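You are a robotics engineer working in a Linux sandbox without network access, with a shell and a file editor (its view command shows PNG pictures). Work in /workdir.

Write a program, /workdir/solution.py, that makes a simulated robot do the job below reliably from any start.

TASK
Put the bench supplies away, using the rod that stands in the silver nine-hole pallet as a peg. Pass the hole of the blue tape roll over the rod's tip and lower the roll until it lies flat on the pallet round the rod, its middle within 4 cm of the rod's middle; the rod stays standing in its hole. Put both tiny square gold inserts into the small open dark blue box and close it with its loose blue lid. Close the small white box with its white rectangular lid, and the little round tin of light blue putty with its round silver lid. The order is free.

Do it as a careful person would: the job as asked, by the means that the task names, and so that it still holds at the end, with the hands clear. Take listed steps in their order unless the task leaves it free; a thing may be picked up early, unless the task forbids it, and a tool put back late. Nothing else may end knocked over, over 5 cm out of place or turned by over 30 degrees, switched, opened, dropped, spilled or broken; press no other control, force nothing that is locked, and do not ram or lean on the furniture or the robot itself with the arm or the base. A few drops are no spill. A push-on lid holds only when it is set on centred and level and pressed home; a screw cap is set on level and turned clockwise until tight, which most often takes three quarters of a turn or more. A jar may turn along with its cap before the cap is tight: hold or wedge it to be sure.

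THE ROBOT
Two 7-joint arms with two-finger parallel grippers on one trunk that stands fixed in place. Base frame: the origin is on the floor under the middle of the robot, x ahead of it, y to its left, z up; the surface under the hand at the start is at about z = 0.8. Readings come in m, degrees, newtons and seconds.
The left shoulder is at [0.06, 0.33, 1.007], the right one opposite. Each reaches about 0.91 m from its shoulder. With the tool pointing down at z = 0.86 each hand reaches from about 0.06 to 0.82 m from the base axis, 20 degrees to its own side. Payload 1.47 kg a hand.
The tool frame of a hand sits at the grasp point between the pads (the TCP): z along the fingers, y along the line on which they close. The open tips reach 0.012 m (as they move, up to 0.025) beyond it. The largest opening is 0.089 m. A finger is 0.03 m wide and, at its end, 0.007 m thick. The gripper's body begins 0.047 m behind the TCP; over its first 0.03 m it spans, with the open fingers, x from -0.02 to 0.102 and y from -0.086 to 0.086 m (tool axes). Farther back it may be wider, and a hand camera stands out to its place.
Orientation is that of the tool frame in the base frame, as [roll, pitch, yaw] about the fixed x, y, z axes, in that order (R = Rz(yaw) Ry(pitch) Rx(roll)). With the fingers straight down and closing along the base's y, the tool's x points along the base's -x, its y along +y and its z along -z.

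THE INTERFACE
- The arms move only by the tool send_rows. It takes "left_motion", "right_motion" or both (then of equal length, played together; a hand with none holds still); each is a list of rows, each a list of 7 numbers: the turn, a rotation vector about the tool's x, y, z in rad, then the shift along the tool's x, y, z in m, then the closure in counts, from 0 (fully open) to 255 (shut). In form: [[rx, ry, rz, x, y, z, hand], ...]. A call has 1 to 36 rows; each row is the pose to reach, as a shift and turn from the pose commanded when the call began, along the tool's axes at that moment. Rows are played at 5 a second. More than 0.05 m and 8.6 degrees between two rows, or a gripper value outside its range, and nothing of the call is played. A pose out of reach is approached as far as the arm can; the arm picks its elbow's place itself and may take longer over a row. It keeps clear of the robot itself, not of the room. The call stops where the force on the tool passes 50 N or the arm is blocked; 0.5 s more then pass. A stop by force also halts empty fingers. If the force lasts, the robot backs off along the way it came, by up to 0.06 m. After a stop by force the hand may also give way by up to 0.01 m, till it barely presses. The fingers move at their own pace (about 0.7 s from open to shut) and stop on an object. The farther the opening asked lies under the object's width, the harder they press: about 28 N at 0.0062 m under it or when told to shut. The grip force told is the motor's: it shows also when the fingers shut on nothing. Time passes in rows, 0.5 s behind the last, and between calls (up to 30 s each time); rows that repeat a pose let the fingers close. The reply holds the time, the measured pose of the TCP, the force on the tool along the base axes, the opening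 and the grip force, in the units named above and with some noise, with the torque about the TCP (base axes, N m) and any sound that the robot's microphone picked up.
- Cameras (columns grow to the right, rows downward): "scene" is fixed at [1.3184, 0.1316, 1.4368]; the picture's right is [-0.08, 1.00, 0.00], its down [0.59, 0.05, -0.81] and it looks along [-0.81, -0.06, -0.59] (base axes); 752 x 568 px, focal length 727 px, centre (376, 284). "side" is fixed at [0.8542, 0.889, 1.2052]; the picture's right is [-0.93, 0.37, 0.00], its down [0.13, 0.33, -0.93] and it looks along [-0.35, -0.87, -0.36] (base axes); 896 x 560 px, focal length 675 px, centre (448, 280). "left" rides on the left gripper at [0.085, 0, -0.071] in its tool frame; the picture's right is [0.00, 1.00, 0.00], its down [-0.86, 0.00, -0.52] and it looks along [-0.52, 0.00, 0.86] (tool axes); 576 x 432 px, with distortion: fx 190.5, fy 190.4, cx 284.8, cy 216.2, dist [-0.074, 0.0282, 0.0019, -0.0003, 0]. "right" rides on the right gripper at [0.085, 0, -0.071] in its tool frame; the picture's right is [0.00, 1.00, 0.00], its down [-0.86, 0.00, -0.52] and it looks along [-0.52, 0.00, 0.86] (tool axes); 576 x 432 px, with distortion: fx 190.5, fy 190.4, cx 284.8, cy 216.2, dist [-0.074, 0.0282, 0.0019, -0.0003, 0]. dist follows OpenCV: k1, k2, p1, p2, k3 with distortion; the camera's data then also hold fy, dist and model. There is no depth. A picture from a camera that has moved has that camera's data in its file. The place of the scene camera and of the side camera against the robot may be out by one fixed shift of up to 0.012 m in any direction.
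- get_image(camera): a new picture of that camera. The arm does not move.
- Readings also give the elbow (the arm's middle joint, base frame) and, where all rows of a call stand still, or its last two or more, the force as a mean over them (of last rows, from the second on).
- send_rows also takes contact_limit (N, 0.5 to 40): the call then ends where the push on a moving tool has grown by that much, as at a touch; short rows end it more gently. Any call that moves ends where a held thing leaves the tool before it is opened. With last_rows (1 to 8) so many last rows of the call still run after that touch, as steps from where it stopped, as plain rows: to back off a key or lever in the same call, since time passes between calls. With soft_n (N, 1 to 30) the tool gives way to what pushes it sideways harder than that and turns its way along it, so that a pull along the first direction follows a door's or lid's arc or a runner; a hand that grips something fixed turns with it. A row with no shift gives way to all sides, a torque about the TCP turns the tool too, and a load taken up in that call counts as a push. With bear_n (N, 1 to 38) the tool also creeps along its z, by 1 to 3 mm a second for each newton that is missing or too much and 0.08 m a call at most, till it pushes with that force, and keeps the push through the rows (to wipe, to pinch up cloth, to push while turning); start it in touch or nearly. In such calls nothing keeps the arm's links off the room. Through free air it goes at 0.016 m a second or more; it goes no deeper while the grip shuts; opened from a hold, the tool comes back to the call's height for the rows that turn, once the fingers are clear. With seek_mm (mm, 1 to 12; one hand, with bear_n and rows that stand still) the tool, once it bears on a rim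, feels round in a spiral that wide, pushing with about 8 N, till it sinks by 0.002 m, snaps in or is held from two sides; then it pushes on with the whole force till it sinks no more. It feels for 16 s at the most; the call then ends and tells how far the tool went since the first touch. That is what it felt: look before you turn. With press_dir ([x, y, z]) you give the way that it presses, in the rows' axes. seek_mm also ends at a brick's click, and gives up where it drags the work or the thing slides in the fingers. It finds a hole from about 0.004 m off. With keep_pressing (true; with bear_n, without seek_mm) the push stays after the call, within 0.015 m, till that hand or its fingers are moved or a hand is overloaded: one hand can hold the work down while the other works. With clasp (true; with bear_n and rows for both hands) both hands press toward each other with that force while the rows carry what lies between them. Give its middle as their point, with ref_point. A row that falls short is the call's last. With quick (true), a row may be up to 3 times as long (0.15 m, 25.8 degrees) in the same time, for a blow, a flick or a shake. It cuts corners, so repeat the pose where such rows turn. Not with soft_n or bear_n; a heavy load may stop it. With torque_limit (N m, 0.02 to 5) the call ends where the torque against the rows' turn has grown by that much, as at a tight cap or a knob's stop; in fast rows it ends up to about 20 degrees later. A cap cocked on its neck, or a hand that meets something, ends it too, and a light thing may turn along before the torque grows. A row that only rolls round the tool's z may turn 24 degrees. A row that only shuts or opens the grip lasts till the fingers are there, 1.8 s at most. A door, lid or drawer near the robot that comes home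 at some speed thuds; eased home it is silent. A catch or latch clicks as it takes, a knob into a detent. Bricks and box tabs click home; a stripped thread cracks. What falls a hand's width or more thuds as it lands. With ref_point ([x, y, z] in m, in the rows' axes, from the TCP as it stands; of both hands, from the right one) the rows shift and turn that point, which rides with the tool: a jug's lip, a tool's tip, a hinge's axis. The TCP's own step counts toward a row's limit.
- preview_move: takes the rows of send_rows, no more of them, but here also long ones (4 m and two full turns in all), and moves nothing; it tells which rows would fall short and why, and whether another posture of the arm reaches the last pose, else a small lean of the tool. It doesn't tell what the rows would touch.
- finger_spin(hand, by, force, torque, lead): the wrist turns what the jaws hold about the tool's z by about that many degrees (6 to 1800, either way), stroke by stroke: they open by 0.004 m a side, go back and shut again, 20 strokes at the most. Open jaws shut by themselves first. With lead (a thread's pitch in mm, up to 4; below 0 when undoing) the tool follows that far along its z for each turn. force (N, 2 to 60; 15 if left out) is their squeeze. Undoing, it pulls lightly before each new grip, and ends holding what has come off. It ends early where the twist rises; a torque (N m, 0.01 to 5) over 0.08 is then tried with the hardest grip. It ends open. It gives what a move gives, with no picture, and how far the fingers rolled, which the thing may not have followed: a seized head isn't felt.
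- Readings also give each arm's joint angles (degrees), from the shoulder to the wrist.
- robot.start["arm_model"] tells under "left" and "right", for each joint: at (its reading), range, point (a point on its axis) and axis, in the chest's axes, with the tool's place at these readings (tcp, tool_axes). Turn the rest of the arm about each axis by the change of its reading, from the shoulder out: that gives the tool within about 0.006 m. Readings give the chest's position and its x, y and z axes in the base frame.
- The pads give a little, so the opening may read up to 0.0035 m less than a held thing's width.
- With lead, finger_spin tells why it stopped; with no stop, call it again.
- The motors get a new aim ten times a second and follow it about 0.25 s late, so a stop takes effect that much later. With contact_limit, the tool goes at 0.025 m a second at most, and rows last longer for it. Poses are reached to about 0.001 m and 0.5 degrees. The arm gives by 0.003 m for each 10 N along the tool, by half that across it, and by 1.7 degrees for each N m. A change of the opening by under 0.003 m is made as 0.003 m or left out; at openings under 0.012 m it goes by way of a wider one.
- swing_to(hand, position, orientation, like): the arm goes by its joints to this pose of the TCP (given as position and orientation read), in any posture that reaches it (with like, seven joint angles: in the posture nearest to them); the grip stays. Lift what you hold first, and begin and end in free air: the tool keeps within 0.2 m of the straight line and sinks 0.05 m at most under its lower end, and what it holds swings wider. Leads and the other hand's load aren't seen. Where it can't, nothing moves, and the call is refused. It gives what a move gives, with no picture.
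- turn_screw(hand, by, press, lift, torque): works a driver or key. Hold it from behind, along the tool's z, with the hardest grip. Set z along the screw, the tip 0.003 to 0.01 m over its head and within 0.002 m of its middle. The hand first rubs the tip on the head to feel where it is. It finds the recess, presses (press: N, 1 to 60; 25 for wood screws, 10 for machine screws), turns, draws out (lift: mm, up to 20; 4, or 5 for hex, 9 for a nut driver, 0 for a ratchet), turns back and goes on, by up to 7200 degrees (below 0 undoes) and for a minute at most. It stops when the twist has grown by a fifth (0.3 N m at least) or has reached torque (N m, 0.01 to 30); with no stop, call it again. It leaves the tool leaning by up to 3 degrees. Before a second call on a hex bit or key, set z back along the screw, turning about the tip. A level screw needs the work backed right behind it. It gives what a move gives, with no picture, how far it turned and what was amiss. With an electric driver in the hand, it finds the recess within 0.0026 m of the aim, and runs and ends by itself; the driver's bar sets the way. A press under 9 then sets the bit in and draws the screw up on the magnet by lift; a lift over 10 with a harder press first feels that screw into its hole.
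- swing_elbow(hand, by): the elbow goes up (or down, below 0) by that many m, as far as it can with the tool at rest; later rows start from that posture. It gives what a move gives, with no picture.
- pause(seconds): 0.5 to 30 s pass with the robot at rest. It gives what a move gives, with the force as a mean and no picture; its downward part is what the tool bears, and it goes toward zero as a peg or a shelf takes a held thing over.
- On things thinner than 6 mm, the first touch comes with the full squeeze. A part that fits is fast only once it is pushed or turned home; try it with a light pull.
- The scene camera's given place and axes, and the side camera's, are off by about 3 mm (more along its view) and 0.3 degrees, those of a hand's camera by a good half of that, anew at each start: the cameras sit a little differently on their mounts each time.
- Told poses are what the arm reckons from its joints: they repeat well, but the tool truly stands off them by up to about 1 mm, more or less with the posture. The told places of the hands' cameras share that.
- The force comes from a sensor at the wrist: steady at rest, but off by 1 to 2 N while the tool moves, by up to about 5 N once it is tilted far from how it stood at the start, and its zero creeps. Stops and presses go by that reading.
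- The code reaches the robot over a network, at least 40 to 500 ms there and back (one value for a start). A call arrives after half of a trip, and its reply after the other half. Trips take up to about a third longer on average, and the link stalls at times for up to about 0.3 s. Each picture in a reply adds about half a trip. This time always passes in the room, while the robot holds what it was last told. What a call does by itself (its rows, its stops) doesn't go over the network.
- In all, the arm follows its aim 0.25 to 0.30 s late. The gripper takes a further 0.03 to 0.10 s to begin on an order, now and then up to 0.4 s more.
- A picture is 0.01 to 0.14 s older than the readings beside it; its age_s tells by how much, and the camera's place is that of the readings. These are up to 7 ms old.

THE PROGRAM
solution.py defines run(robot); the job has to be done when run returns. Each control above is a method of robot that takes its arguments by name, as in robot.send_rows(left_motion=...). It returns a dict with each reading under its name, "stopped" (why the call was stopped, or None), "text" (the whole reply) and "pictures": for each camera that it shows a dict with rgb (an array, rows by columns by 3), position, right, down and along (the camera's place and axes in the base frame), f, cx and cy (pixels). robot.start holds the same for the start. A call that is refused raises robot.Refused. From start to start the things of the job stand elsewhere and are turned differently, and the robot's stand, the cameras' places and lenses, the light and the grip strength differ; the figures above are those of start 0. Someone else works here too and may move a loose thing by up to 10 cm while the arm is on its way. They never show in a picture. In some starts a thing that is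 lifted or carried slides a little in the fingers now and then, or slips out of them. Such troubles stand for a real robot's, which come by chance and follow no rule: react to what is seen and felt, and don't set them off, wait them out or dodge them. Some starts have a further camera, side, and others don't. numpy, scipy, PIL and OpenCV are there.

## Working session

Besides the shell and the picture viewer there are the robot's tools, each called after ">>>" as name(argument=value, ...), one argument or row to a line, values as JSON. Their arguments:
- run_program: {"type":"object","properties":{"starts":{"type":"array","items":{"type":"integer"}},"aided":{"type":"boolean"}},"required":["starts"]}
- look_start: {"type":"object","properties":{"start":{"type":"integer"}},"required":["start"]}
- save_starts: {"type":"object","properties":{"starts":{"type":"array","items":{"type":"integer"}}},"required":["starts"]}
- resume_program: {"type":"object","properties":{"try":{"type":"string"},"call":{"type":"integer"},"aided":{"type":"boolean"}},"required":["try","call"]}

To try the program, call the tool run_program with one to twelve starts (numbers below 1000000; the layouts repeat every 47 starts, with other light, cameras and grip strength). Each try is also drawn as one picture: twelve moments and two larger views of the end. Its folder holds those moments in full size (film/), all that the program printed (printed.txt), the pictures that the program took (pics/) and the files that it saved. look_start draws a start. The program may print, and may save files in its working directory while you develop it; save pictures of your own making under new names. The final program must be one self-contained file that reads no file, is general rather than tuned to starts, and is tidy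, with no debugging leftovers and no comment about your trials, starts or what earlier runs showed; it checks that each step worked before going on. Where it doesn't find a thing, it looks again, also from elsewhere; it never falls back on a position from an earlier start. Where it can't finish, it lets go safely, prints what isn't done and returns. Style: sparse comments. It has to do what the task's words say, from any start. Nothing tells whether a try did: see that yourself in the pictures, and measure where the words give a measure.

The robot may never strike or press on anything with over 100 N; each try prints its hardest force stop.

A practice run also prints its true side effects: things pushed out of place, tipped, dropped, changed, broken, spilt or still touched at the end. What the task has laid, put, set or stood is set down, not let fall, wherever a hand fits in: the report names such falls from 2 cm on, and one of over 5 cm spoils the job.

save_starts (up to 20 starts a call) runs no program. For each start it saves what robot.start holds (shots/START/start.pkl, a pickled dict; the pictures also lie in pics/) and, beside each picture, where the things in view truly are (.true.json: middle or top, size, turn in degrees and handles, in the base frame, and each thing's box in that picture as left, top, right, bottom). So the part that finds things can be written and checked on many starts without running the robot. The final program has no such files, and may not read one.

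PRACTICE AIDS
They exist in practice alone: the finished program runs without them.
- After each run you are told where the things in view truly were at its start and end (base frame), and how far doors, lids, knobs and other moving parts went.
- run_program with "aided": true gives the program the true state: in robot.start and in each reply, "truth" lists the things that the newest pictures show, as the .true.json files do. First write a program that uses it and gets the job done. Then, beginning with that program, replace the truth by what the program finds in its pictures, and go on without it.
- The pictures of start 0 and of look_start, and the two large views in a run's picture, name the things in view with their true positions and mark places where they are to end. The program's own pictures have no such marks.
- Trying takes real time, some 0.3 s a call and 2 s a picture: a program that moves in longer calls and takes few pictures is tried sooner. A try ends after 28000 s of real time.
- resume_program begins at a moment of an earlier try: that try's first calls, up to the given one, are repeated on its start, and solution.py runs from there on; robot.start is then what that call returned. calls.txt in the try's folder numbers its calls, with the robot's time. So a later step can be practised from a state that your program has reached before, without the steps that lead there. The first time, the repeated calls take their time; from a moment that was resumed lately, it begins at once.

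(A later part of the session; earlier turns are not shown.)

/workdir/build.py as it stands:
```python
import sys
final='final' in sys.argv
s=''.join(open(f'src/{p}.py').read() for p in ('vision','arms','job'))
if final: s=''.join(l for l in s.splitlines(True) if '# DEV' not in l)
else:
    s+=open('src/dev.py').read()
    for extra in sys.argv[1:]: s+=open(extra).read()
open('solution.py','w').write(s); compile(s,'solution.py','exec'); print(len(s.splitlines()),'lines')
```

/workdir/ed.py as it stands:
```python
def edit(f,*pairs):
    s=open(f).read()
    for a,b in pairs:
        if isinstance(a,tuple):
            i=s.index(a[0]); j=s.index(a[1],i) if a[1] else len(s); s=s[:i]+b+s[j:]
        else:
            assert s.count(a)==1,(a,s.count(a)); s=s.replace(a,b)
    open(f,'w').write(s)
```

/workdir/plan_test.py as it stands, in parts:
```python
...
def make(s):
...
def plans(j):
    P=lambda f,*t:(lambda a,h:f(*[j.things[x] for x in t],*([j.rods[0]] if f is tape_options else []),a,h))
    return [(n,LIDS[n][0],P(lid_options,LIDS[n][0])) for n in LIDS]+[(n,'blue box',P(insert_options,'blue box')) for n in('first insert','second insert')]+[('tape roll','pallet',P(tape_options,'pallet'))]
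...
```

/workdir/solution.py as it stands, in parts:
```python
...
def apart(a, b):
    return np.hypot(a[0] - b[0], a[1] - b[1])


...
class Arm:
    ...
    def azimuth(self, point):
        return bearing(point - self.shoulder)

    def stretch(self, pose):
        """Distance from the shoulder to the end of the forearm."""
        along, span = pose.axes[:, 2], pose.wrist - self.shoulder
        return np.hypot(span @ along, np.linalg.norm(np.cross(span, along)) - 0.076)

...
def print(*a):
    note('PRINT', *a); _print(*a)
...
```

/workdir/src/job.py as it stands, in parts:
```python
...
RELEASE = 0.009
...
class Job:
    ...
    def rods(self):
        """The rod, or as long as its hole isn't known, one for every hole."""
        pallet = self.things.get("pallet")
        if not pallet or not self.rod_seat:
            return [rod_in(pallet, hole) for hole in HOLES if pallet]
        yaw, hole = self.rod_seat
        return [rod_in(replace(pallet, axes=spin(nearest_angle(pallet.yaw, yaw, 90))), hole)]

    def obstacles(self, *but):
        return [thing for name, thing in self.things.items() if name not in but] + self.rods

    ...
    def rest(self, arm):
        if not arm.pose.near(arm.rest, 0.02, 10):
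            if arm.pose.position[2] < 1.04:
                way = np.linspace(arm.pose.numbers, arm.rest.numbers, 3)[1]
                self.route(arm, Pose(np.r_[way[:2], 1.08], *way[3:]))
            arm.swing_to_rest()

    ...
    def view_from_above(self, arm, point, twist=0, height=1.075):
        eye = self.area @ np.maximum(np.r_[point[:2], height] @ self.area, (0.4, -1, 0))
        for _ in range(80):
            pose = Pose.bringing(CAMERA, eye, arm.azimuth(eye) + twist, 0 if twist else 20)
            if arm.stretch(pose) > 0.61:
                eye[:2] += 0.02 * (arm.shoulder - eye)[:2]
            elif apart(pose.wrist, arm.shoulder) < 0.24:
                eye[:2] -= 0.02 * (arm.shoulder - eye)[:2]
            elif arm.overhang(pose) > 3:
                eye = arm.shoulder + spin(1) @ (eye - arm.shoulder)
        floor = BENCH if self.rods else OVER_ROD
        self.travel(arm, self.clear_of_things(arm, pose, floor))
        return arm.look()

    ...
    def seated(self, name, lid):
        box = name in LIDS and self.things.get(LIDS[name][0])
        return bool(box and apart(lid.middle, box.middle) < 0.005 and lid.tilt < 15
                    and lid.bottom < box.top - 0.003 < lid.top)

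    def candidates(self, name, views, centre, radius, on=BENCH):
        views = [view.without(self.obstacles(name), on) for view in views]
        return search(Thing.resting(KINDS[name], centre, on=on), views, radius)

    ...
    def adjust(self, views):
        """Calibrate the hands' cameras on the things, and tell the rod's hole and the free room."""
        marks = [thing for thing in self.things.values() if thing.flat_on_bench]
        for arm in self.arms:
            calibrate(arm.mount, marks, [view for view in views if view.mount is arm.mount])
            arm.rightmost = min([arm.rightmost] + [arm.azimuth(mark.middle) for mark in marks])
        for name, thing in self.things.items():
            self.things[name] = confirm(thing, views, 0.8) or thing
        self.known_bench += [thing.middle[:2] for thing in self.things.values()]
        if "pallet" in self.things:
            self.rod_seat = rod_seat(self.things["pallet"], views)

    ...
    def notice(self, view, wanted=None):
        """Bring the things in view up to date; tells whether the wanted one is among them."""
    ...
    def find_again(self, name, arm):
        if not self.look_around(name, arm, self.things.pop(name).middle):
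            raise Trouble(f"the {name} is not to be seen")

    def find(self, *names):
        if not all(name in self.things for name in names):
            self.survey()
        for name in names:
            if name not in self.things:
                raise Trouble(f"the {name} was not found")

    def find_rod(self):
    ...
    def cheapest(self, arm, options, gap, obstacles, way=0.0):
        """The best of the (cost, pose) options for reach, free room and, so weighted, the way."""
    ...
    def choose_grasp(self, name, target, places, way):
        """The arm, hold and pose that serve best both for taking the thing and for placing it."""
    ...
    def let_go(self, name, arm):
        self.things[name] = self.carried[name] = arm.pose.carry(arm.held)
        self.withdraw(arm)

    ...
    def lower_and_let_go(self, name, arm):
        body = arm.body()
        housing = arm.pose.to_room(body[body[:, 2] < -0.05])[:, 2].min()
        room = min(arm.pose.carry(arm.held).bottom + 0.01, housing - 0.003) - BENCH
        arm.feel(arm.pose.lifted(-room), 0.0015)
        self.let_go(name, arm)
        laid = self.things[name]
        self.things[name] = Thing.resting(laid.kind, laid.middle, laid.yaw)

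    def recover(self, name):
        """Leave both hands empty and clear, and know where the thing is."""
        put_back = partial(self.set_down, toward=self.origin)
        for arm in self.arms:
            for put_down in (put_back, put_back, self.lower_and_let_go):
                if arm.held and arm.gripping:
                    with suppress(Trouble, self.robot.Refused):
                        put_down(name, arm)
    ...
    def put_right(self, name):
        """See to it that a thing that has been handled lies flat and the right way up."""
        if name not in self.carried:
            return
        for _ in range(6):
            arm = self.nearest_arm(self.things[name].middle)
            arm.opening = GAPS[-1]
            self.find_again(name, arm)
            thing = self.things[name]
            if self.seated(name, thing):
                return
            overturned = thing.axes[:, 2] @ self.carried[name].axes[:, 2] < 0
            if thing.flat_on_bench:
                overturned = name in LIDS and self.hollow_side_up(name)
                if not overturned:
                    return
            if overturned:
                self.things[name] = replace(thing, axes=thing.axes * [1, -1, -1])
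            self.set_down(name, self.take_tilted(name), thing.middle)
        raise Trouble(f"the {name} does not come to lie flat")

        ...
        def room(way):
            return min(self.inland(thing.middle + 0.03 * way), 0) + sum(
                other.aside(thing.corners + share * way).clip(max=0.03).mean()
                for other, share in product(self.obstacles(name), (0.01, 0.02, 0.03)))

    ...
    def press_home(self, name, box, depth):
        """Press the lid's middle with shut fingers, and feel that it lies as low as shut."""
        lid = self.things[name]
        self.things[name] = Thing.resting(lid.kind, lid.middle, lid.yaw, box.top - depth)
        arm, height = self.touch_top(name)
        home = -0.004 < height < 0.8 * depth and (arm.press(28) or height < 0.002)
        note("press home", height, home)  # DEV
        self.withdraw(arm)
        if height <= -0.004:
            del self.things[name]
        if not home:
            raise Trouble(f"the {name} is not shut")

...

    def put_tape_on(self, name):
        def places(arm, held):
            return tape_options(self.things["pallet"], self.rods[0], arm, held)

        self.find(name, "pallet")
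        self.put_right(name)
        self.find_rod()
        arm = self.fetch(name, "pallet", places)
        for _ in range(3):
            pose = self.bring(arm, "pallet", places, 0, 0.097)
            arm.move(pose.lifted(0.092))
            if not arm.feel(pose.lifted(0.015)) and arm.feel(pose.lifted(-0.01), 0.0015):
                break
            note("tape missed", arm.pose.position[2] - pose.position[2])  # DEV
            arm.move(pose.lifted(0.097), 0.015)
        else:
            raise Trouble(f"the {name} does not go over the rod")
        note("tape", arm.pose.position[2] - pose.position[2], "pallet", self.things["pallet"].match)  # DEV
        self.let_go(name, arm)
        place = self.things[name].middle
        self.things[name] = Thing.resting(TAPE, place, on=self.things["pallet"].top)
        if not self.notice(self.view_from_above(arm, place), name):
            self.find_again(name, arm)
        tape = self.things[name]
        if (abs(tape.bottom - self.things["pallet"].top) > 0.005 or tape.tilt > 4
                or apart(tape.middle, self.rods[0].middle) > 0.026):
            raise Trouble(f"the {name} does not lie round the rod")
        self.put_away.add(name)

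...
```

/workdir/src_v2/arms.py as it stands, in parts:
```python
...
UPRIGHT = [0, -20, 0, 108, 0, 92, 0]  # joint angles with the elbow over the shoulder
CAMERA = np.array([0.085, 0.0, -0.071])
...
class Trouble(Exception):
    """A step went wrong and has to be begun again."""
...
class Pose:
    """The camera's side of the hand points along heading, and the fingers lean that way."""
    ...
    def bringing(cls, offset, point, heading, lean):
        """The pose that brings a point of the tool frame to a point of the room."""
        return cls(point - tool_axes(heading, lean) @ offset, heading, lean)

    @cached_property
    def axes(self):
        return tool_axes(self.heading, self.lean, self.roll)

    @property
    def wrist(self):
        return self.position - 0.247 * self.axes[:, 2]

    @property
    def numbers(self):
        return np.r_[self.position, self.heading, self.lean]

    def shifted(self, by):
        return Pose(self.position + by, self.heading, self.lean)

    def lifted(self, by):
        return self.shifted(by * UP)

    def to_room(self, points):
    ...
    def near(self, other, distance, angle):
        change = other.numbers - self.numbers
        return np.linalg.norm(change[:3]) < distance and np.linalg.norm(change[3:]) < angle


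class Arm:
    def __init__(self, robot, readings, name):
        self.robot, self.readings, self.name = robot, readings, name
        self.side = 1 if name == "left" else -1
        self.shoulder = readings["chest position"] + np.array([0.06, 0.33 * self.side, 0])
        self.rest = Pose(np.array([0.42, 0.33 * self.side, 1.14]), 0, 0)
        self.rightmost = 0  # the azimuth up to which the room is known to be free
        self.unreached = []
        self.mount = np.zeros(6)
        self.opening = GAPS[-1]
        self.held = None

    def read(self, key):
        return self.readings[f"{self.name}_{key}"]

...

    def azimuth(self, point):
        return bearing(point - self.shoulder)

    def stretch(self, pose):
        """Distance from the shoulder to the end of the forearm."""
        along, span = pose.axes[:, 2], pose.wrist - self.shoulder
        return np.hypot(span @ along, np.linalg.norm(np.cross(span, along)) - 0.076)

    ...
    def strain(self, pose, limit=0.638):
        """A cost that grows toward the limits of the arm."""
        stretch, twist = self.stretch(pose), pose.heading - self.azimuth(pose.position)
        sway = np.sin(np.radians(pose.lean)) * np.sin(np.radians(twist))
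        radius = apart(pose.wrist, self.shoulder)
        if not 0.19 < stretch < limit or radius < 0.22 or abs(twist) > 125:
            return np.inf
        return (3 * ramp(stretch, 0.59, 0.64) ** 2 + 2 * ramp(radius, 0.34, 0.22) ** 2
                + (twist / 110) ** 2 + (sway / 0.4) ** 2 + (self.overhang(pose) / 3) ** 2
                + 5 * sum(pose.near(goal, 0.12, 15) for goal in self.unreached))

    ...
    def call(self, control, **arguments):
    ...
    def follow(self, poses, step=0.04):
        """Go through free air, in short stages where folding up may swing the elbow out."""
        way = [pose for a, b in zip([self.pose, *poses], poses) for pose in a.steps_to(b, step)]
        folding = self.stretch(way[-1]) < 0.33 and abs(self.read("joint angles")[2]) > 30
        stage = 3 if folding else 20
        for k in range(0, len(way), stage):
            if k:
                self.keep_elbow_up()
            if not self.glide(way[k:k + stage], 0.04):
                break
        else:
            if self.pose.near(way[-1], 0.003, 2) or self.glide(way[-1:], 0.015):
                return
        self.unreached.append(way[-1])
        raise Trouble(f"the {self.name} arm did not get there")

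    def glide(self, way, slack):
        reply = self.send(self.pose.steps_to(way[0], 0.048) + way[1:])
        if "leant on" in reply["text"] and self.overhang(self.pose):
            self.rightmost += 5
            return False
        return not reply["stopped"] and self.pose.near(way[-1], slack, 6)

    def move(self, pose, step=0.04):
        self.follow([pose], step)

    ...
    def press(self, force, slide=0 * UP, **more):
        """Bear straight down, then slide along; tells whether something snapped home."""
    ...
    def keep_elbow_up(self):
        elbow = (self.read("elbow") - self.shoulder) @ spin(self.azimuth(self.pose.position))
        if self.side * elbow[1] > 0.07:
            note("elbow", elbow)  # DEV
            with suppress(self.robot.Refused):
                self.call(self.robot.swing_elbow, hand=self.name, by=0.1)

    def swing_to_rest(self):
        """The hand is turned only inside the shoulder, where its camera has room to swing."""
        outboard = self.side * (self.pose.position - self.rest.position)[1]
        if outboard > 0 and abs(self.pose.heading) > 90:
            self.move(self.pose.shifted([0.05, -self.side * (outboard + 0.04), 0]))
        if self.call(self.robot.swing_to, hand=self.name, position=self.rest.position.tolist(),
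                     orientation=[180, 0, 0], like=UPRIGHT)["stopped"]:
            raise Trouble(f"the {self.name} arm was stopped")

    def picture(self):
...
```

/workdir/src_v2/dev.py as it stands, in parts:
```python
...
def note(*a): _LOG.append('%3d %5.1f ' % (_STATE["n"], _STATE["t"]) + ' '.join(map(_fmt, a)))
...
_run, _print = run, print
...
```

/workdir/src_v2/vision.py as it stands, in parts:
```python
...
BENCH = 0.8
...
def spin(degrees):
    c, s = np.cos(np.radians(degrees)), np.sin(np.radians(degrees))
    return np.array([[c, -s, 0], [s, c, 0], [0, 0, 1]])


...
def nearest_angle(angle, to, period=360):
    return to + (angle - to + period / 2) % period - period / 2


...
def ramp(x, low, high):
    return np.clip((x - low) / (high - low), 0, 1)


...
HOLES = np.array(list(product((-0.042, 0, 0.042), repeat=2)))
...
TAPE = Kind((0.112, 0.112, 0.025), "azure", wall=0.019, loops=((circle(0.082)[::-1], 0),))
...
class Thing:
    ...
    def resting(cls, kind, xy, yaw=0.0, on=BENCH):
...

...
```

```bash
cd /workdir && cat > elb2.py <<'E'
import pickle,numpy as np,glob,importlib.util,sys
sp=importlib.util.spec_from_file_location('s','solution.py'); S=importlib.util.module_from_spec(sp); sys.modules['s']=S; sp.loader.exec_module(S)
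def load(pat):
    rows=[]
    for d in sorted(glob.glob('runs/%s_start*'%pat)):
        try: A=pickle.load(open(d+'/all.pkl','rb'))
        except Exception: continue
        prev=None
        for n,r in A:
            rd=dict(r); rd['chest position']=np.array([0,0,1.007])
            arm=S.Arm(None,rd,'right'); p=arm.pose; j=r['right_joint angles']
            if prev is not None and n>3 and np.linalg.norm(prev.position-p.position)>0.01:
                rows.append(dict(run=d[5:],n=n,rad=S.apart(p.wrist,arm.shoulder),az=arm.azimuth(p.wrist),z=p.position[2],lean=p.lean,tw=p.heading-arm.azimuth(p.position),j=j,y=r['right_elbow'][1],st=arm.stretch(p),p=p,prev=prev,pj=pj,e=np.array(r['right_elbow'])))
            prev,pj=p,j
    return rows
if __name__=='__main__':
    R=load(sys.argv[1]); print(len(R))
    for lo in np.arange(.24,.46,.02):
        B=[r['y'] for r in R if lo<=r['rad']<lo+.02 and r['az']>0]
        if B: print('%.2f n=%d min %.3f p10 %.3f med %.3f'%(lo,len(B),min(B),np.percentile(B,10),np.median(B)))
    for r in sorted([r for r in R if r['az']>0],key=lambda r:r['y'])[:int(sys.argv[2])]:
        print(r['run'],r['n'],'y %.3f rad %.2f az %.0f z %.2f lean %.0f tw %.0f st %.2f'%tuple(r[k] for k in 'y rad az z lean tw st'.split()),np.round(r['j'][:3]))
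E
python3 elb2.py '0[23][0-9]' 26
```

```text
1834
0.24 n=26 min -0.404 p10 -0.359 med -0.355
0.26 n=13 min -0.461 p10 -0.392 med -0.337
0.28 n=24 min -0.534 p10 -0.440 med -0.335
0.30 n=18 min -0.446 p10 -0.431 med -0.357
0.32 n=46 min -0.420 p10 -0.354 med -0.332
0.34 n=90 min -0.421 p10 -0.358 med -0.331
0.36 n=77 min -0.371 p10 -0.338 med -0.330
0.38 n=98 min -0.371 p10 -0.348 med -0.318
0.40 n=93 min -0.377 p10 -0.338 med -0.324
0.42 n=60 min -0.334 p10 -0.325 med -0.322
0.44 n=48 min -0.332 p10 -0.325 med -0.312
0.46 n=55 min -0.338 p10 -0.329 med -0.306
026_start76 301 y -0.534 rad 0.30 az 10 z 0.98 lean 20 tw -0 st 0.29 [ 67. -51. -48.]
022_start55 195 y -0.461 rad 0.27 az 17 z 0.98 lean 20 tw 0 st 0.27 [ 46. -42. -26.]
031_start44 206 y -0.446 rad 0.30 az 30 z 1.00 lean 22 tw -32 st 0.31 [ 54. -35. -23.]
027_start76 5 y -0.443 rad 0.29 az 10 z 0.98 lean 20 tw 1 st 0.29 [ 41. -38. -29.]
031_start44 205 y -0.441 rad 0.31 az 31 z 0.99 lean 22 tw -32 st 0.30 [ 54. -34. -24.]
031_start44 209 y -0.441 rad 0.28 az 26 z 1.00 lean 21 tw -20 st 0.28 [ 43. -39. -17.]
031_start44 208 y -0.436 rad 0.28 az 27 z 0.98 lean 21 tw -20 st 0.28 [ 43. -37. -17.]
022_start55 199 y -0.426 rad 0.31 az 8 z 1.08 lean 10 tw 0 st 0.39 [ 38. -35. -22.]
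024_start49 136 y -0.421 rad 0.35 az 23 z 0.94 lean 20 tw 0 st 0.32 [-111.   23.  134.]
026_start76 305 y -0.420 rad 0.32 az 5 z 1.08 lean 10 tw -0 st 0.39 [ 36. -34. -24.]
027_start76 7 y -0.417 rad 0.32 az 5 z 1.08 lean 10 tw 0 st 0.39 [ 36. -33. -23.]
024_start49 189 y -0.414 rad 0.35 az 19 z 0.94 lean 20 tw -0 st 0.31 [-120.   23.  139.]
026_start76 210 y -0.413 rad 0.29 az 35 z 0.94 lean 20 tw 0 st 0.26 [ 44. -32.  -9.]
022_start55 187 y -0.405 rad 0.30 az 38 z 1.00 lean 24 tw -44 st 0.30 [ 38. -33.  -4.]
026_start73 192 y -0.404 rad 0.25 az 19 z 1.00 lean 16 tw 1 st 0.27 [ 24. -45.  -5.]
031_start44 211 y -0.398 rad 0.31 az 12 z 1.08 lean 11 tw -10 st 0.38 [ 29. -34. -13.]
026_start73 199 y -0.393 rad 0.27 az 18 z 0.97 lean 11 tw 1 st 0.27 [ 24. -40.  -5.]
028_start95 201 y -0.391 rad 0.29 az 3 z 0.99 lean 24 tw 13 st 0.29 [ 22. -35. -16.]
024_start49 209 y -0.388 rad 0.35 az 19 z 0.94 lean 20 tw -0 st 0.32 [-131.   19.  150.]
026_start73 200 y -0.387 rad 0.24 az 11 z 0.98 lean 20 tw -0 st 0.25 [ 17. -46.  -6.]
026_start73 196 y -0.387 rad 0.27 az 18 z 0.92 lean 12 tw 1 st 0.24 [ 24. -36.  -6.]
022_start55 194 y -0.385 rad 0.30 az 37 z 0.93 lean 24 tw -44 st 0.26 [ 35. -28.  -3.]
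026_start73 197 y -0.382 rad 0.27 az 19 z 0.90 lean 11 tw 1 st 0.23 [ 23. -34.  -5.]
023_start59 654 y -0.382 rad 0.54 az 3 z 0.90 lean 24 tw 32 st 0.48 [-29.  26.  38.]
028_start95 212 y -0.381 rad 0.27 az 14 z 0.98 lean 20 tw -0 st 0.27 [ 20. -38.  -5.]
023_start59 653 y -0.380 rad 0.54 az 3 z 0.91 lean 24 tw 32 st 0.48 [-29.  25.  39.]
```

```bash
cd /workdir && python3 - <<'E'
from ed import edit
edit('src/arms.py',
('''        self.unreached = []
''','''        self.least_radius = 0.36 if name == "right" else 0.24
        self.unreached = []
'''),
('''    def stretch(self, pose):
''','''    def radius(self, pose):
        return apart(pose.wrist, self.shoulder)

    def cramp(self, pose):
        """How much too far the arm is folded, so that its elbow backs out of the free room."""
        return max(self.least_radius - self.radius(pose), 0)

    def stretch(self, pose):
'''),
('''        radius = apart(pose.wrist, self.shoulder)
        if not 0.19''','''        radius = self.radius(pose)
        if not 0.19'''),
('''                + 5 * sum(pose.near(goal, 0.12, 15)''','''                + (self.cramp(pose) * ramp(self.azimuth(pose.wrist), -25, 25) / 0.03) ** 2
                + 5 * sum(pose.near(goal, 0.12, 15)'''),
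('''        folding = self.stretch(way[-1]) < 0.33 and abs(self.read("joint angles")[2]) > 30
''','''        folding = self.stretch(way[-1]) < 0.33 and abs(self.read("joint angles")[2]) > 20
'''),
('''            self.rightmost += 5
            return False
''','''            self.rightmost += 5
            return False
        if "leant on" in reply["text"] and self.radius(self.pose) < 0.42:
            self.least_radius = max(self.least_radius, self.radius(self.pose) + 0.04)
'''))
edit('src/job.py',
('''        for _ in range(80):
            pose = Pose.bringing(CAMERA, eye, arm.azimuth(eye) + twist, 0 if twist else 20)
''','''        lean = 0 if twist else 20
        for _ in range(90):
            pose = Pose.bringing(CAMERA, eye, arm.azimuth(eye) + twist, lean)
'''),
('''            elif apart(pose.wrist, arm.shoulder) < 0.24:
''','''            elif arm.cramp(pose) and lean:
                lean -= 2
            elif arm.cramp(pose):
'''),
('''        if "pallet" in self.things:
            self.rod_seat''','''        if "pallet" in self.things and "tape roll" not in self.carried:
            self.rod_seat'''),
('''    def candidates(self, name''','''    def round_rod(self, tape):
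        return bool(tape.kind is TAPE and len(self.rods) == 1 and tape.tilt <= 4
                    and abs(tape.bottom - self.rods[0].bottom) < 0.005
                    and apart(tape.middle, self.rods[0].middle) < 0.03)

    def candidates(self, name'''),
('''            if self.seated(name, thing):
                return
            overturned''','''            if self.seated(name, thing) or self.round_rod(thing):
                return
            overturned'''),
('0.8 * depth and (arm.press(28)','0.9 * depth and (arm.press(28)'),
('''    def put_tape_on(self, name):
        def places''','''    def put_tape_on(self, name):
        self.find(name, "pallet")
        if not self.round_rod(self.things[name]):
            self.put_right(name)
        if not self.round_rod(self.things[name]):
            self.lay_tape_on(name)
        place = self.things[name].middle
        arm = min(self.arms, key=lambda arm: np.linalg.norm(arm.pose.position - place))
        self.things[name] = Thing.resting(TAPE, place, on=self.things["pallet"].top)
        if not self.notice(self.view_from_above(arm, place), name):
            self.find_again(name, arm)
        if not self.round_rod(self.things[name]):
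            raise Trouble(f"the {name} does not lie round the rod")
        self.put_away.add(name)

    def lay_tape_on(self, name):
        def places'''),
('''        self.find(name, "pallet")
        self.put_right(name)
        self.find_rod()
''','''        self.find_rod()
'''),
('''        self.let_go(name, arm)
        place = self.things[name].middle
        self.things[name] = Thing.resting(TAPE, place, on=self.things["pallet"].top)
        if not self.notice(self.view_from_above(arm, place), name):
            self.find_again(name, arm)
        tape = self.things[name]
        if (abs(tape.bottom - self.things["pallet"].top) > 0.005 or tape.tilt > 4
                or apart(tape.middle, self.rods[0].middle) > 0.026):
            raise Trouble(f"the {name} does not lie round the rod")
        self.put_away.add(name)
''','''        self.let_go(name, arm)
'''))
E
python3 build.py; cat plan_test.py | head -50; ls shots | tr '\n' ' '
```

```text
1741 lines
from rt import *
from lay import layout
import time
def make(s):
    T=layout(s); j=Job(Fake(s)); M={'tape':'tape roll','tin':'putty tin'}
    for a in j.arms: a.readings[a.name+'_position']=a.rest.position
    for n,ts in T.items():
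        for i,t in enumerate(ts):
            m=('first insert','second insert')[i] if n=='insert' else M.get(n,n)
            if m in KINDS: j.things[m]=Thing.resting(KINDS[m],t['centre'],t['yaw'])
    p=j.things['pallet']; j.things['pallet']=replace(p,middle=p.middle+p.axes@[0,0.005,0]); j.rod_offset=p.axes[:,:2]@HOLES[0]
    for a in j.arms: a.rightmost=min(0,*(a.azimuth(t.middle) for t in j.things.values()))
    return j
def plans(j):
    P=lambda f,*t:(lambda a,h:f(*[j.things[x] for x in t],*([j.rods[0]] if f is tape_options else []),a,h))
    return [(n,LIDS[n][0],P(lid_options,LIDS[n][0])) for n in LIDS]+[(n,'blue box',P(insert_options,'blue box')) for n in('first insert','second insert')]+[('tape roll','pallet',P(tape_options,'pallet'))]
if __name__=='__main__':
  for s in range(31):
    j=make(s); o=[]; t0=time.time()
    for n,t,pl in plans(j):
        if n not in j.things or t not in j.things: o.append('?'); continue
        g=j.choose_grasp(n,t,pl,0.3)
        if not g: o.append('NONE '+n); continue
        a,h,p=g; c,q=j.cheapest(a,pl(a,h.held),h.width+RELEASE,j.obstacles(n,t))
        r=min(clearance(p.to_room(gripper_points(round(h.opening,3))),j.obstacles(n)),clearance(q.to_room(gripper_points(round(h.width+RELEASE,3))),j.obstacles(n,t)))
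        o.append('%s%d/%d'%(a.name[0],p.lean+.5,q.lean+.5)+(' r%d'%(r*1000) if r<0.012 else '')+(' az%d,%d/%d h%d'%(a.azimuth(p.wrist),a.azimuth(q.wrist),a.rightmost,q.heading) if min(a.azimuth(p.wrist),a.azimuth(q.wrist))<a.rightmost+5 else ''))
    print(s,'%.0fs'%(time.time()-t0),*o,sep=' | ')
0 1 10 11 12 13 14 15 16 17 18 19 2 20 21 22 23 24 25 26 27 28 29 3 30 4 5 6 7 8 9 
```

>>> save_starts(
  starts=[31,32,33,34,35,36,37,38,39,40,41,42,43,44,45,46],
)

```text
shots/31: start.pkl, pics/000_scene.true.json, pics/000_right.true.json, pics/000_left.true.json, pics/000_side.true.json
shots/32: start.pkl, pics/000_scene.true.json, pics/000_right.true.json, pics/000_left.true.json, pics/000_side.true.json
shots/33: start.pkl, pics/000_scene.true.json, pics/000_right.true.json, pics/000_left.true.json, pics/000_side.true.json
shots/34: start.pkl, pics/000_scene.true.json, pics/000_right.true.json, pics/000_left.true.json, pics/000_side.true.json
shots/35: start.pkl, pics/000_scene.true.json, pics/000_right.true.json, pics/000_left.true.json, pics/000_side.true.json
shots/36: start.pkl, pics/000_scene.true.json, pics/000_right.true.json, pics/000_left.true.json, pics/000_side.true.json
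shots/37: start.pkl, pics/000_scene.true.json, pics/000_right.true.json, pics/000_left.true.json, pics/000_side.true.json
shots/38: start.pkl, pics/000_scene.true.json, pics/000_right.true.json, pics/000_left.true.json, pics/000_side.true.json
shots/39: start.pkl, pics/000_scene.true.json, pics/000_right.true.json, pics/000_left.true.json, pics/000_side.true.json
shots/40: start.pkl, pics/000_scene.true.json, pics/000_right.true.json, pics/000_left.true.json, pics/000_side.true.json
shots/41: start.pkl, pics/000_scene.true.json, pics/000_right.true.json, pics/000_left.true.json, pics/000_side.true.json
shots/42: start.pkl, pics/000_scene.true.json, pics/000_right.true.json, pics/000_left.true.json, pics/000_side.true.json
shots/43: start.pkl, pics/000_scene.true.json, pics/000_right.true.json, pics/000_left.true.json, pics/000_side.true.json
shots/44: start.pkl, pics/000_scene.true.json, pics/000_right.true.json, pics/000_left.true.json, pics/000_side.true.json
shots/45: start.pkl, pics/000_scene.true.json, pics/000_right.true.json, pics/000_left.true.json, pics/000_side.true.json
shots/46: start.pkl, pics/000_scene.true.json, pics/000_right.true.json, pics/000_left.true.json, pics/000_side.true.json
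```

```bash
cd /workdir && sed -i 's/self.rods\[0\].middle) < 0.03)/self.rods[0].middle) < 0.028)/' src/job.py && python3 build.py && cat > plan2.py <<'E'
from plan_test import *
import sys
for s in range(int(sys.argv[1]),47,2):
    j=make(s); j.rod_seat=(j.things['pallet'].yaw,HOLES[0]); o=[]
    for n,t,pl in plans(j):
        if n not in j.things or t not in j.things: continue
        res=[]
        for lr in (0.2,0.36):
            j.arms[0].least_radius=lr
            g=j.choose_grasp(n,t,pl,0.3)
            if not g: res.append(('NONE',0)); continue
            a,h,p=g; c,q=j.cheapest(a,pl(a,h.held),h.width+RELEASE,j.obstacles(n,t))
            bad=max(max(0.36-a.radius(x),0)*ramp(a.azimuth(x.wrist),-25,25) for x in(p,q))*(a.name=='right')
            res.append(('%s%d '%(a.name[0],p.lean+.5)+'>'.join('r%.2f a%d t%d'%(a.radius(x),a.azimuth(x.wrist),x.heading-a.azimuth(x.position)) for x in(p,q)),bad))
        if res[0][0]!=res[1][0] or res[1][1]>0.008 or 'NONE' in res[1][0]: print(s,n,res[0][0],'||',res[1][0] if res[0][0]!=res[1][0] else 'same','%.3f'%res[1][1],flush=True)
E
export OMP_NUM_THREADS=1; python3 plan2.py 0 > /tmp/p0 2>&1 & python3 plan2.py 1 > /tmp/p1 2>&1; wait; cat /tmp/p0 /tmp/p1 | sort -n
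```

```text
1741 lines
1 tape roll r24 r0.62 a29 t-8>r0.28 a9 t-6 || r16 r0.65 a29 t-8>r0.33 a3 t13 0.017
3 tape roll r24 r0.66 a38 t-15>r0.34 a18 t16 || r24 r0.66 a38 t-15>r0.37 a15 t35 0.000
8 tape roll r24 r0.53 a12 t6>r0.30 a38 t-44 || r16 r0.57 a12 t6>r0.37 a30 t-80 0.000
10 tin lid r0 r0.28 a1 t-1>r0.38 a-4 t4 || r8 r0.29 a-4 t98>r0.35 a-4 t4 0.028
26 tape roll r16 r0.55 a12 t6>r0.26 a17 t1 || r16 r0.55 a5 t-5>r0.43 a1 t109 0.000
28 tape roll r24 r0.54 a18 t1>r0.35 a29 t8 || same 0.012
30 tin lid r0 r0.28 a1 t-1>r0.34 a-20 t0 || same 0.042
31 tape roll r16 r0.57 a27 t-6>r0.31 a32 t-43 || r24 r0.54 a27 t-6>r0.34 a37 t-62 0.019
33 tape roll r24 r0.55 a38 t1>r0.34 a17 t-28 || same 0.015
37 tape roll r24 r0.58 a30 t-8>r0.33 a2 t13 || r16 r0.64 a37 t-16>r0.36 a4 t65 0.001
37 tin lid r0 r0.46 a32 t7>r0.34 a14 t25 || same 0.019
38 tape roll r24 r0.64 a11 t-9>r0.32 a6 t-20 || r24 r0.64 a11 t-9>r0.36 a10 t-39 0.000
42 tin lid r0 r0.35 a28 t-8>r0.28 a0 t0 || same 0.038
```

```bash
cd /workdir && python3 - <<'E'
from ed import edit
edit('src/arms.py',
('''        elbow = (self.read("elbow") - self.shoulder) @ spin(self.azimuth(self.pose.position))
        if self.side * elbow[1] > 0.07:
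            note("elbow", elbow)  # DEV
            with suppress(self.robot.Refused):
                self.call(self.robot.swing_elbow, hand=self.name, by=0.1)
''','''        elbow, joints = self.read("elbow") - self.shoulder, np.array(self.read("joint angles"))
        with suppress(self.robot.Refused):
            if self.radius(self.pose) < self.least_radius + 0.06 and self.side * elbow[1] > 0.045:
                note("elbow in", elbow, joints)  # DEV
                joints[:3] += 0.6 * nearest_angle(joints[0], 0, 180) * np.array([-1, 0, 1])
                self.swing(self.read("position"), self.read("orientation"), joints.tolist())
            elif self.side * (elbow @ spin(self.azimuth(self.pose.position)))[1] > 0.07:
                note("elbow", elbow)  # DEV
                self.call(self.robot.swing_elbow, hand=self.name, by=0.1)

    def swing(self, position, orientation, like):
        if self.call(self.robot.swing_to, hand=self.name, position=position,
                     orientation=orientation, like=like)["stopped"]:
            raise Trouble(f"the {self.name} arm was stopped")
'''),
('''        if self.call(self.robot.swing_to, hand=self.name, position=self.rest.position.tolist(),
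                     orientation=[180, 0, 0], like=UPRIGHT)["stopped"]:
            raise Trouble(f"the {self.name} arm was stopped")
''','''        self.swing(self.rest.position.tolist(), [180, 0, 0], UPRIGHT)
'''),
('''        folding = self.stretch(way[-1]) < 0.33 and abs(self.read("joint angles")[2]) > 20
        stage = 3 if folding else 20
''','''        folding = self.radius(way[-1]) < min(self.least_radius + 0.03, self.radius(self.pose) - 0.02)
        stage = 3 if folding and abs(self.read("joint angles")[0]) > 20 else 20
'''))
E
sed -i 's/keep_elbow_up/keep_elbow_in/' src/*.py
cat > exp/elb.py <<'E'

def _run(robot):
    job = Job(robot); arm = job.arms[0]; arm.opening = 0.03
    arm.move(arm.pose.lifted(0.07))
    arm.move(Pose(np.array([0.40,-0.206,1.0]), 10, 20), 0.025)
    arm.keep_elbow_in()
    job.rest(arm)
    for n, r in _ALL: _print(n, np.round(r['right_position'],3), np.round(r['right_joint angles']).tolist(), np.round(r['right_elbow'],2))
E
python3 build.py exp/elb.py
```

```text
1756 lines
```

>>> resume_program(
  try="031_start44",
  call=204,
  aided=true,
)

```text
start 44: the program ran to its end; ended at 387 s after 9 calls; force stops 0; side effects: none; picture: runs/033_start44/film.png
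truly, at the start (base frame, m): masking tape middle [0.754, -0.165, 0.812], turned 134.0 degrees; aluminium rod pallet middle [0.48, -0.207, 0.833], turned -29.0 degrees; square carbide insert middle [0.499, 0.139, 0.802], turned -109.0 degrees; insert box middle [0.681, 0.242, 0.823], turned 19.0 degrees; square carbide insert middle [0.605, 0.207, 0.802], turned -60.0 degrees; label box middle [0.511, 0.061, 0.822], turned -74.0 degrees; putty tin middle [0.51, -0.002, 0.806], turned -20.0 degrees; carbide rod blank middle [0.427, -0.225, 0.894], turned -29.0 degrees; insert box lid middle [0.42, 0.298, 0.806], turned -180.0 degrees; label box lid middle [0.42, 0.168, 0.806], turned -180.0 degrees; putty tin lid middle [0.42, 0.038, 0.803], turned 180.0 degrees; ruby tipped master pin middle [0.43, -0.38, 0.852], turned -180.0 degrees; master pin stand middle [0.43, -0.38, 0.82], turned -180.0 degrees; felt oiling block middle [0.44, 0.5, 0.812], turned -165.0 degrees
truly, at the end (base frame, m): masking tape middle [0.428, -0.207, 0.877], turned 75.0 degrees; aluminium rod pallet middle [0.48, -0.207, 0.833], turned -30.0 degrees; square carbide insert middle [0.674, 0.234, 0.804], turned -71.0 degrees; insert box middle [0.681, 0.236, 0.823], turned 19.0 degrees; square carbide insert middle [0.674, 0.234, 0.809], turned -71.0 degrees; label box middle [0.509, 0.058, 0.822], turned -73.0 degrees; putty tin middle [0.51, -0.005, 0.806], turned -20.0 degrees; carbide rod blank middle [0.427, -0.225, 0.894], turned -30.0 degrees; ruby tipped master pin middle [0.43, -0.38, 0.852], turned -180.0 degrees; machine hatch door middle [0.44, -0.545, 1.366], slid to 0.0 (shut 0.0, open 0.37); master pin stand middle [0.43, -0.38, 0.82], turned -180.0 degrees; felt oiling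 block middle [0.44, 0.5, 0.812], turned -165.0 degrees; measuring spindle middle [0.4, -0.72, 1.124], turned to 0.0 degrees (shut 0.0, open 360.0); insert box lid middle [0.681, 0.236, 0.843], turned -161.0 degrees; label box lid middle [0.509, 0.058, 0.84], turned 107.0 degrees
truly, parts that move: machine hatch door slides from 0 (shut) to 370 (open) mm: 0 at the start, 0 to 0 on the way, 0 at the end; measuring spindle turns from 0 (shut) to 360 (open) degrees: 0 at the start, 0 to 0 on the way, 0 at the end; spare key turns from 0 (shut) to 360 (open) degrees: 0 at the start, 0 to 0 on the way, 0 at the end; station power selector turns from 0 (shut) to 60 (open) degrees: 60 at the start, 60 to 60 on the way, 60 at the end
0 [ 0.451 -0.168  0.928] [55.0, -11.0, -22.0, 138.0, -36.0, 51.0, 96.0] [ 0.07 -0.35  1.3 ]
1 [ 0.452 -0.168  0.999] [55.0, -16.0, -20.0, 131.0, -33.0, 62.0, 91.0] [ 0.05 -0.37  1.3 ]
2 [ 0.43  -0.184  0.998] [58.0, -29.0, -25.0, 141.0, -36.0, 57.0, 71.0] [ 0.03 -0.43  1.29]
3 [ 0.429 -0.183  0.998] [28.0, -26.0, 1.0, 142.0, -20.0, 51.0, 59.0] [-0.01 -0.37  1.29]
4 [ 0.408 -0.201  0.999] [34.0, -36.0, -9.0, 149.0, -18.0, 48.0, 32.0] [-0.04 -0.41  1.28]
5 [ 0.408 -0.2    0.999] [22.0, -35.0, 2.0, 150.0, -9.0, 46.0, 26.0] [-0.06 -0.38  1.28]
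6 [ 0.4   -0.206  1.   ] [25.0, -38.0, -3.0, 151.0, -8.0, 47.0, 17.0] [-0.06 -0.39  1.27]
7 [ 0.4   -0.206  1.   ] [17.0, -38.0, 5.0, 151.0, -1.0, 47.0, 12.0] [-0.07 -0.37  1.27]
8 [ 0.409 -0.268  1.08 ] [13.0, -32.0, -1.0, 131.0, -2.0, 72.0, 7.0] [-0.05 -0.36  1.28]
9 [ 0.42 -0.33  1.14] [0.0, -21.0, -0.0, 109.0, -0.0, 92.0, 0.0] [ 0.   -0.33  1.3 ]
```

```bash
cd /workdir && python3 - <<'E'
import pickle,numpy as np
from scipy.spatial.transform import Rotation as R
m=pickle.load(open('shots/0/start.pkl','rb'))['arm_model']['right']
def fk(q):
    p=np.array(m['tcp'])
    for k in range(6,-1,-1):
        p=R.from_rotvec(np.radians(q[k]-m['at'][k])*np.array(m['axis'][k])).apply(p-m['point'][k])+m['point'][k]
    return p
a,b=np.array([58,-29,-25,141,-36,57,71.]),np.array([28,-26,1,142,-20,51,59.])
print([np.round(fk(a+(b-a)*t)-fk(a),4).tolist() for t in(.25,.5,.75,1)])
from ed import edit
edit('src/arms.py',
('''        with suppress(self.robot.Refused):
            if self.radius(self.pose) < self.least_radius + 0.06 and self.side * elbow[1] > 0.045:
''','''        folded = self.radius(self.pose) < self.least_radius + 0.06
        with suppress(self.robot.Refused):
            if folded and self.side * elbow[1] > 0.035 and self.pose.position[2] > BENCH + 0.12:
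'''),
('''        folding = self.radius(way[-1]) < min(self.least_radius + 0.03, self.radius(self.pose) - 0.02)
        stage = 3 if folding and abs(self.read("joint angles")[0]) > 20 else 20
''','''        folding = self.radius(way[-1]) + 0.02 < min(self.least_radius + 0.05, self.radius(self.pose))
        stage = 2 if folding and abs(self.read("joint angles")[0]) > 20 else 20
'''))
E
python3 build.py; grep -n "def follow" -A48 src/arms.py | head -40; grep -n "def keep_elbow_in" -A14 src/arms.py
```

```text
[[-0.0012, 0.0, 0.0039], [-0.0017, 0.0004, 0.0051], [-0.0015, 0.0008, 0.0036], [-0.0004, 0.0012, -0.0004]]
1749 lines
150:    def follow(self, poses, step=0.04):
151-        """Go through free air, in short stages where folding up may swing the elbow out."""
152-        way = [pose for a, b in zip([self.pose, *poses], poses) for pose in a.steps_to(b, step)]
153-        folding = self.radius(way[-1]) + 0.02 < min(self.least_radius + 0.05, self.radius(self.pose))
154-        stage = 2 if folding and abs(self.read("joint angles")[0]) > 20 else 20
155-        for k in range(0, len(way), stage):
156-            if k:
157-                self.keep_elbow_in()
158-            if not self.glide(way[k:k + stage], 0.04):
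159-                break
160-        else:
161-            if self.pose.near(way[-1], 0.003, 2) or self.glide(way[-1:], 0.015):
162-                return
163-        self.unreached.append(way[-1])
164-        raise Trouble(f"the {self.name} arm did not get there")
165-
166-    def glide(self, way, slack):
167-        reply = self.send(self.pose.steps_to(way[0], 0.048) + way[1:])
168-        if "leant on" in reply["text"] and self.overhang(self.pose):
169-            self.rightmost += 5
170-            return False
171-        if "leant on" in reply["text"] and self.radius(self.pose) < 0.42:
172-            self.least_radius = max(self.least_radius, self.radius(self.pose) + 0.04)
173-        return not reply["stopped"] and self.pose.near(way[-1], slack, 6)
174-
175-    def move(self, pose, step=0.04):
176-        self.follow([pose], step)
177-
178-    def feel(self, pose, step=0.005, force=3.0):
179-        """Go toward the pose until something is touched; tells whether it was."""
180-        way = self.pose.steps_to(pose, step)
181-        return any(self.send(way[k:k + 36], contact_limit=force)["stopped"]
182-                   for k in range(0, len(way), 36))
183-
184-    def press(self, force, slide=0 * UP, **more):
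185-        """Bear straight down, then slide along; tells whether something snapped home."""
186-        here = self.pose
187-        reply = self.send([here] * 5 + here.steps_to(here.shifted(slide), 0.003),
188-                          bear_n=force, press_dir=(-UP @ here.axes).tolist(), **more)
189-        push = max(self.read("wrist_force")[2], 0)
197:    def keep_elbow_in(self):
198-        elbow, joints = self.read("elbow") - self.shoulder, np.array(self.read("joint angles"))
199-        folded = self.radius(self.pose) < self.least_radius + 0.06
200-        with suppress(self.robot.Refused):
201-            if folded and self.side * elbow[1] > 0.035 and self.pose.position[2] > BENCH + 0.12:
202-                note("elbow in", elbow, joints)  # DEV
203-                joints[:3] += 0.6 * nearest_angle(joints[0], 0, 180) * np.array([-1, 0, 1])
204-                self.swing(self.read("position"), self.read("orientation"), joints.tolist())
205-            elif self.side * (elbow @ spin(self.azimuth(self.pose.position)))[1] > 0.07:
206-                note("elbow", elbow)  # DEV
207-                self.call(self.robot.swing_elbow, hand=self.name, by=0.1)
208-
209-    def swing(self, position, orientation, like):
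210-        if self.call(self.robot.swing_to, hand=self.name, position=position,
211-                     orientation=orientation, like=like)["stopped"]:
```

```bash
cd /workdir && python3 - <<'E'
from ed import edit
edit('src/arms.py',
('''    def azimuth(self, point):
''','''    @property
    def turned_in(self):
        """Degrees by which the shoulder is turned toward the robot's middle."""
        return nearest_angle(-self.side * self.read("joint angles")[0], 20, 180)

    def azimuth(self, point):
'''),
('''        folding = self.radius(way[-1]) + 0.02 < min(self.least_radius + 0.05, self.radius(self.pose))
        stage = 2 if folding and abs(self.read("joint angles")[0]) > 20 else 20
''','''        folds = self.radius(way[-1]) < min(self.least_radius + 0.03, self.radius(self.pose) - 0.02)
        stage = 2 if folds and self.turned_in > 20 else 20
'''),
('''        folded = self.radius(self.pose) < self.least_radius + 0.06
''','''        folded = self.radius(self.pose) < self.least_radius + 0.06 and self.turned_in > 20
'''),
('''0.6 * nearest_angle(joints[0], 0, 180) * np.array([-1, 0, 1])''','''0.6 * self.side * self.turned_in * np.array([1, 0, -1])'''))
E
python3 build.py
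```

```text
1754 lines
```

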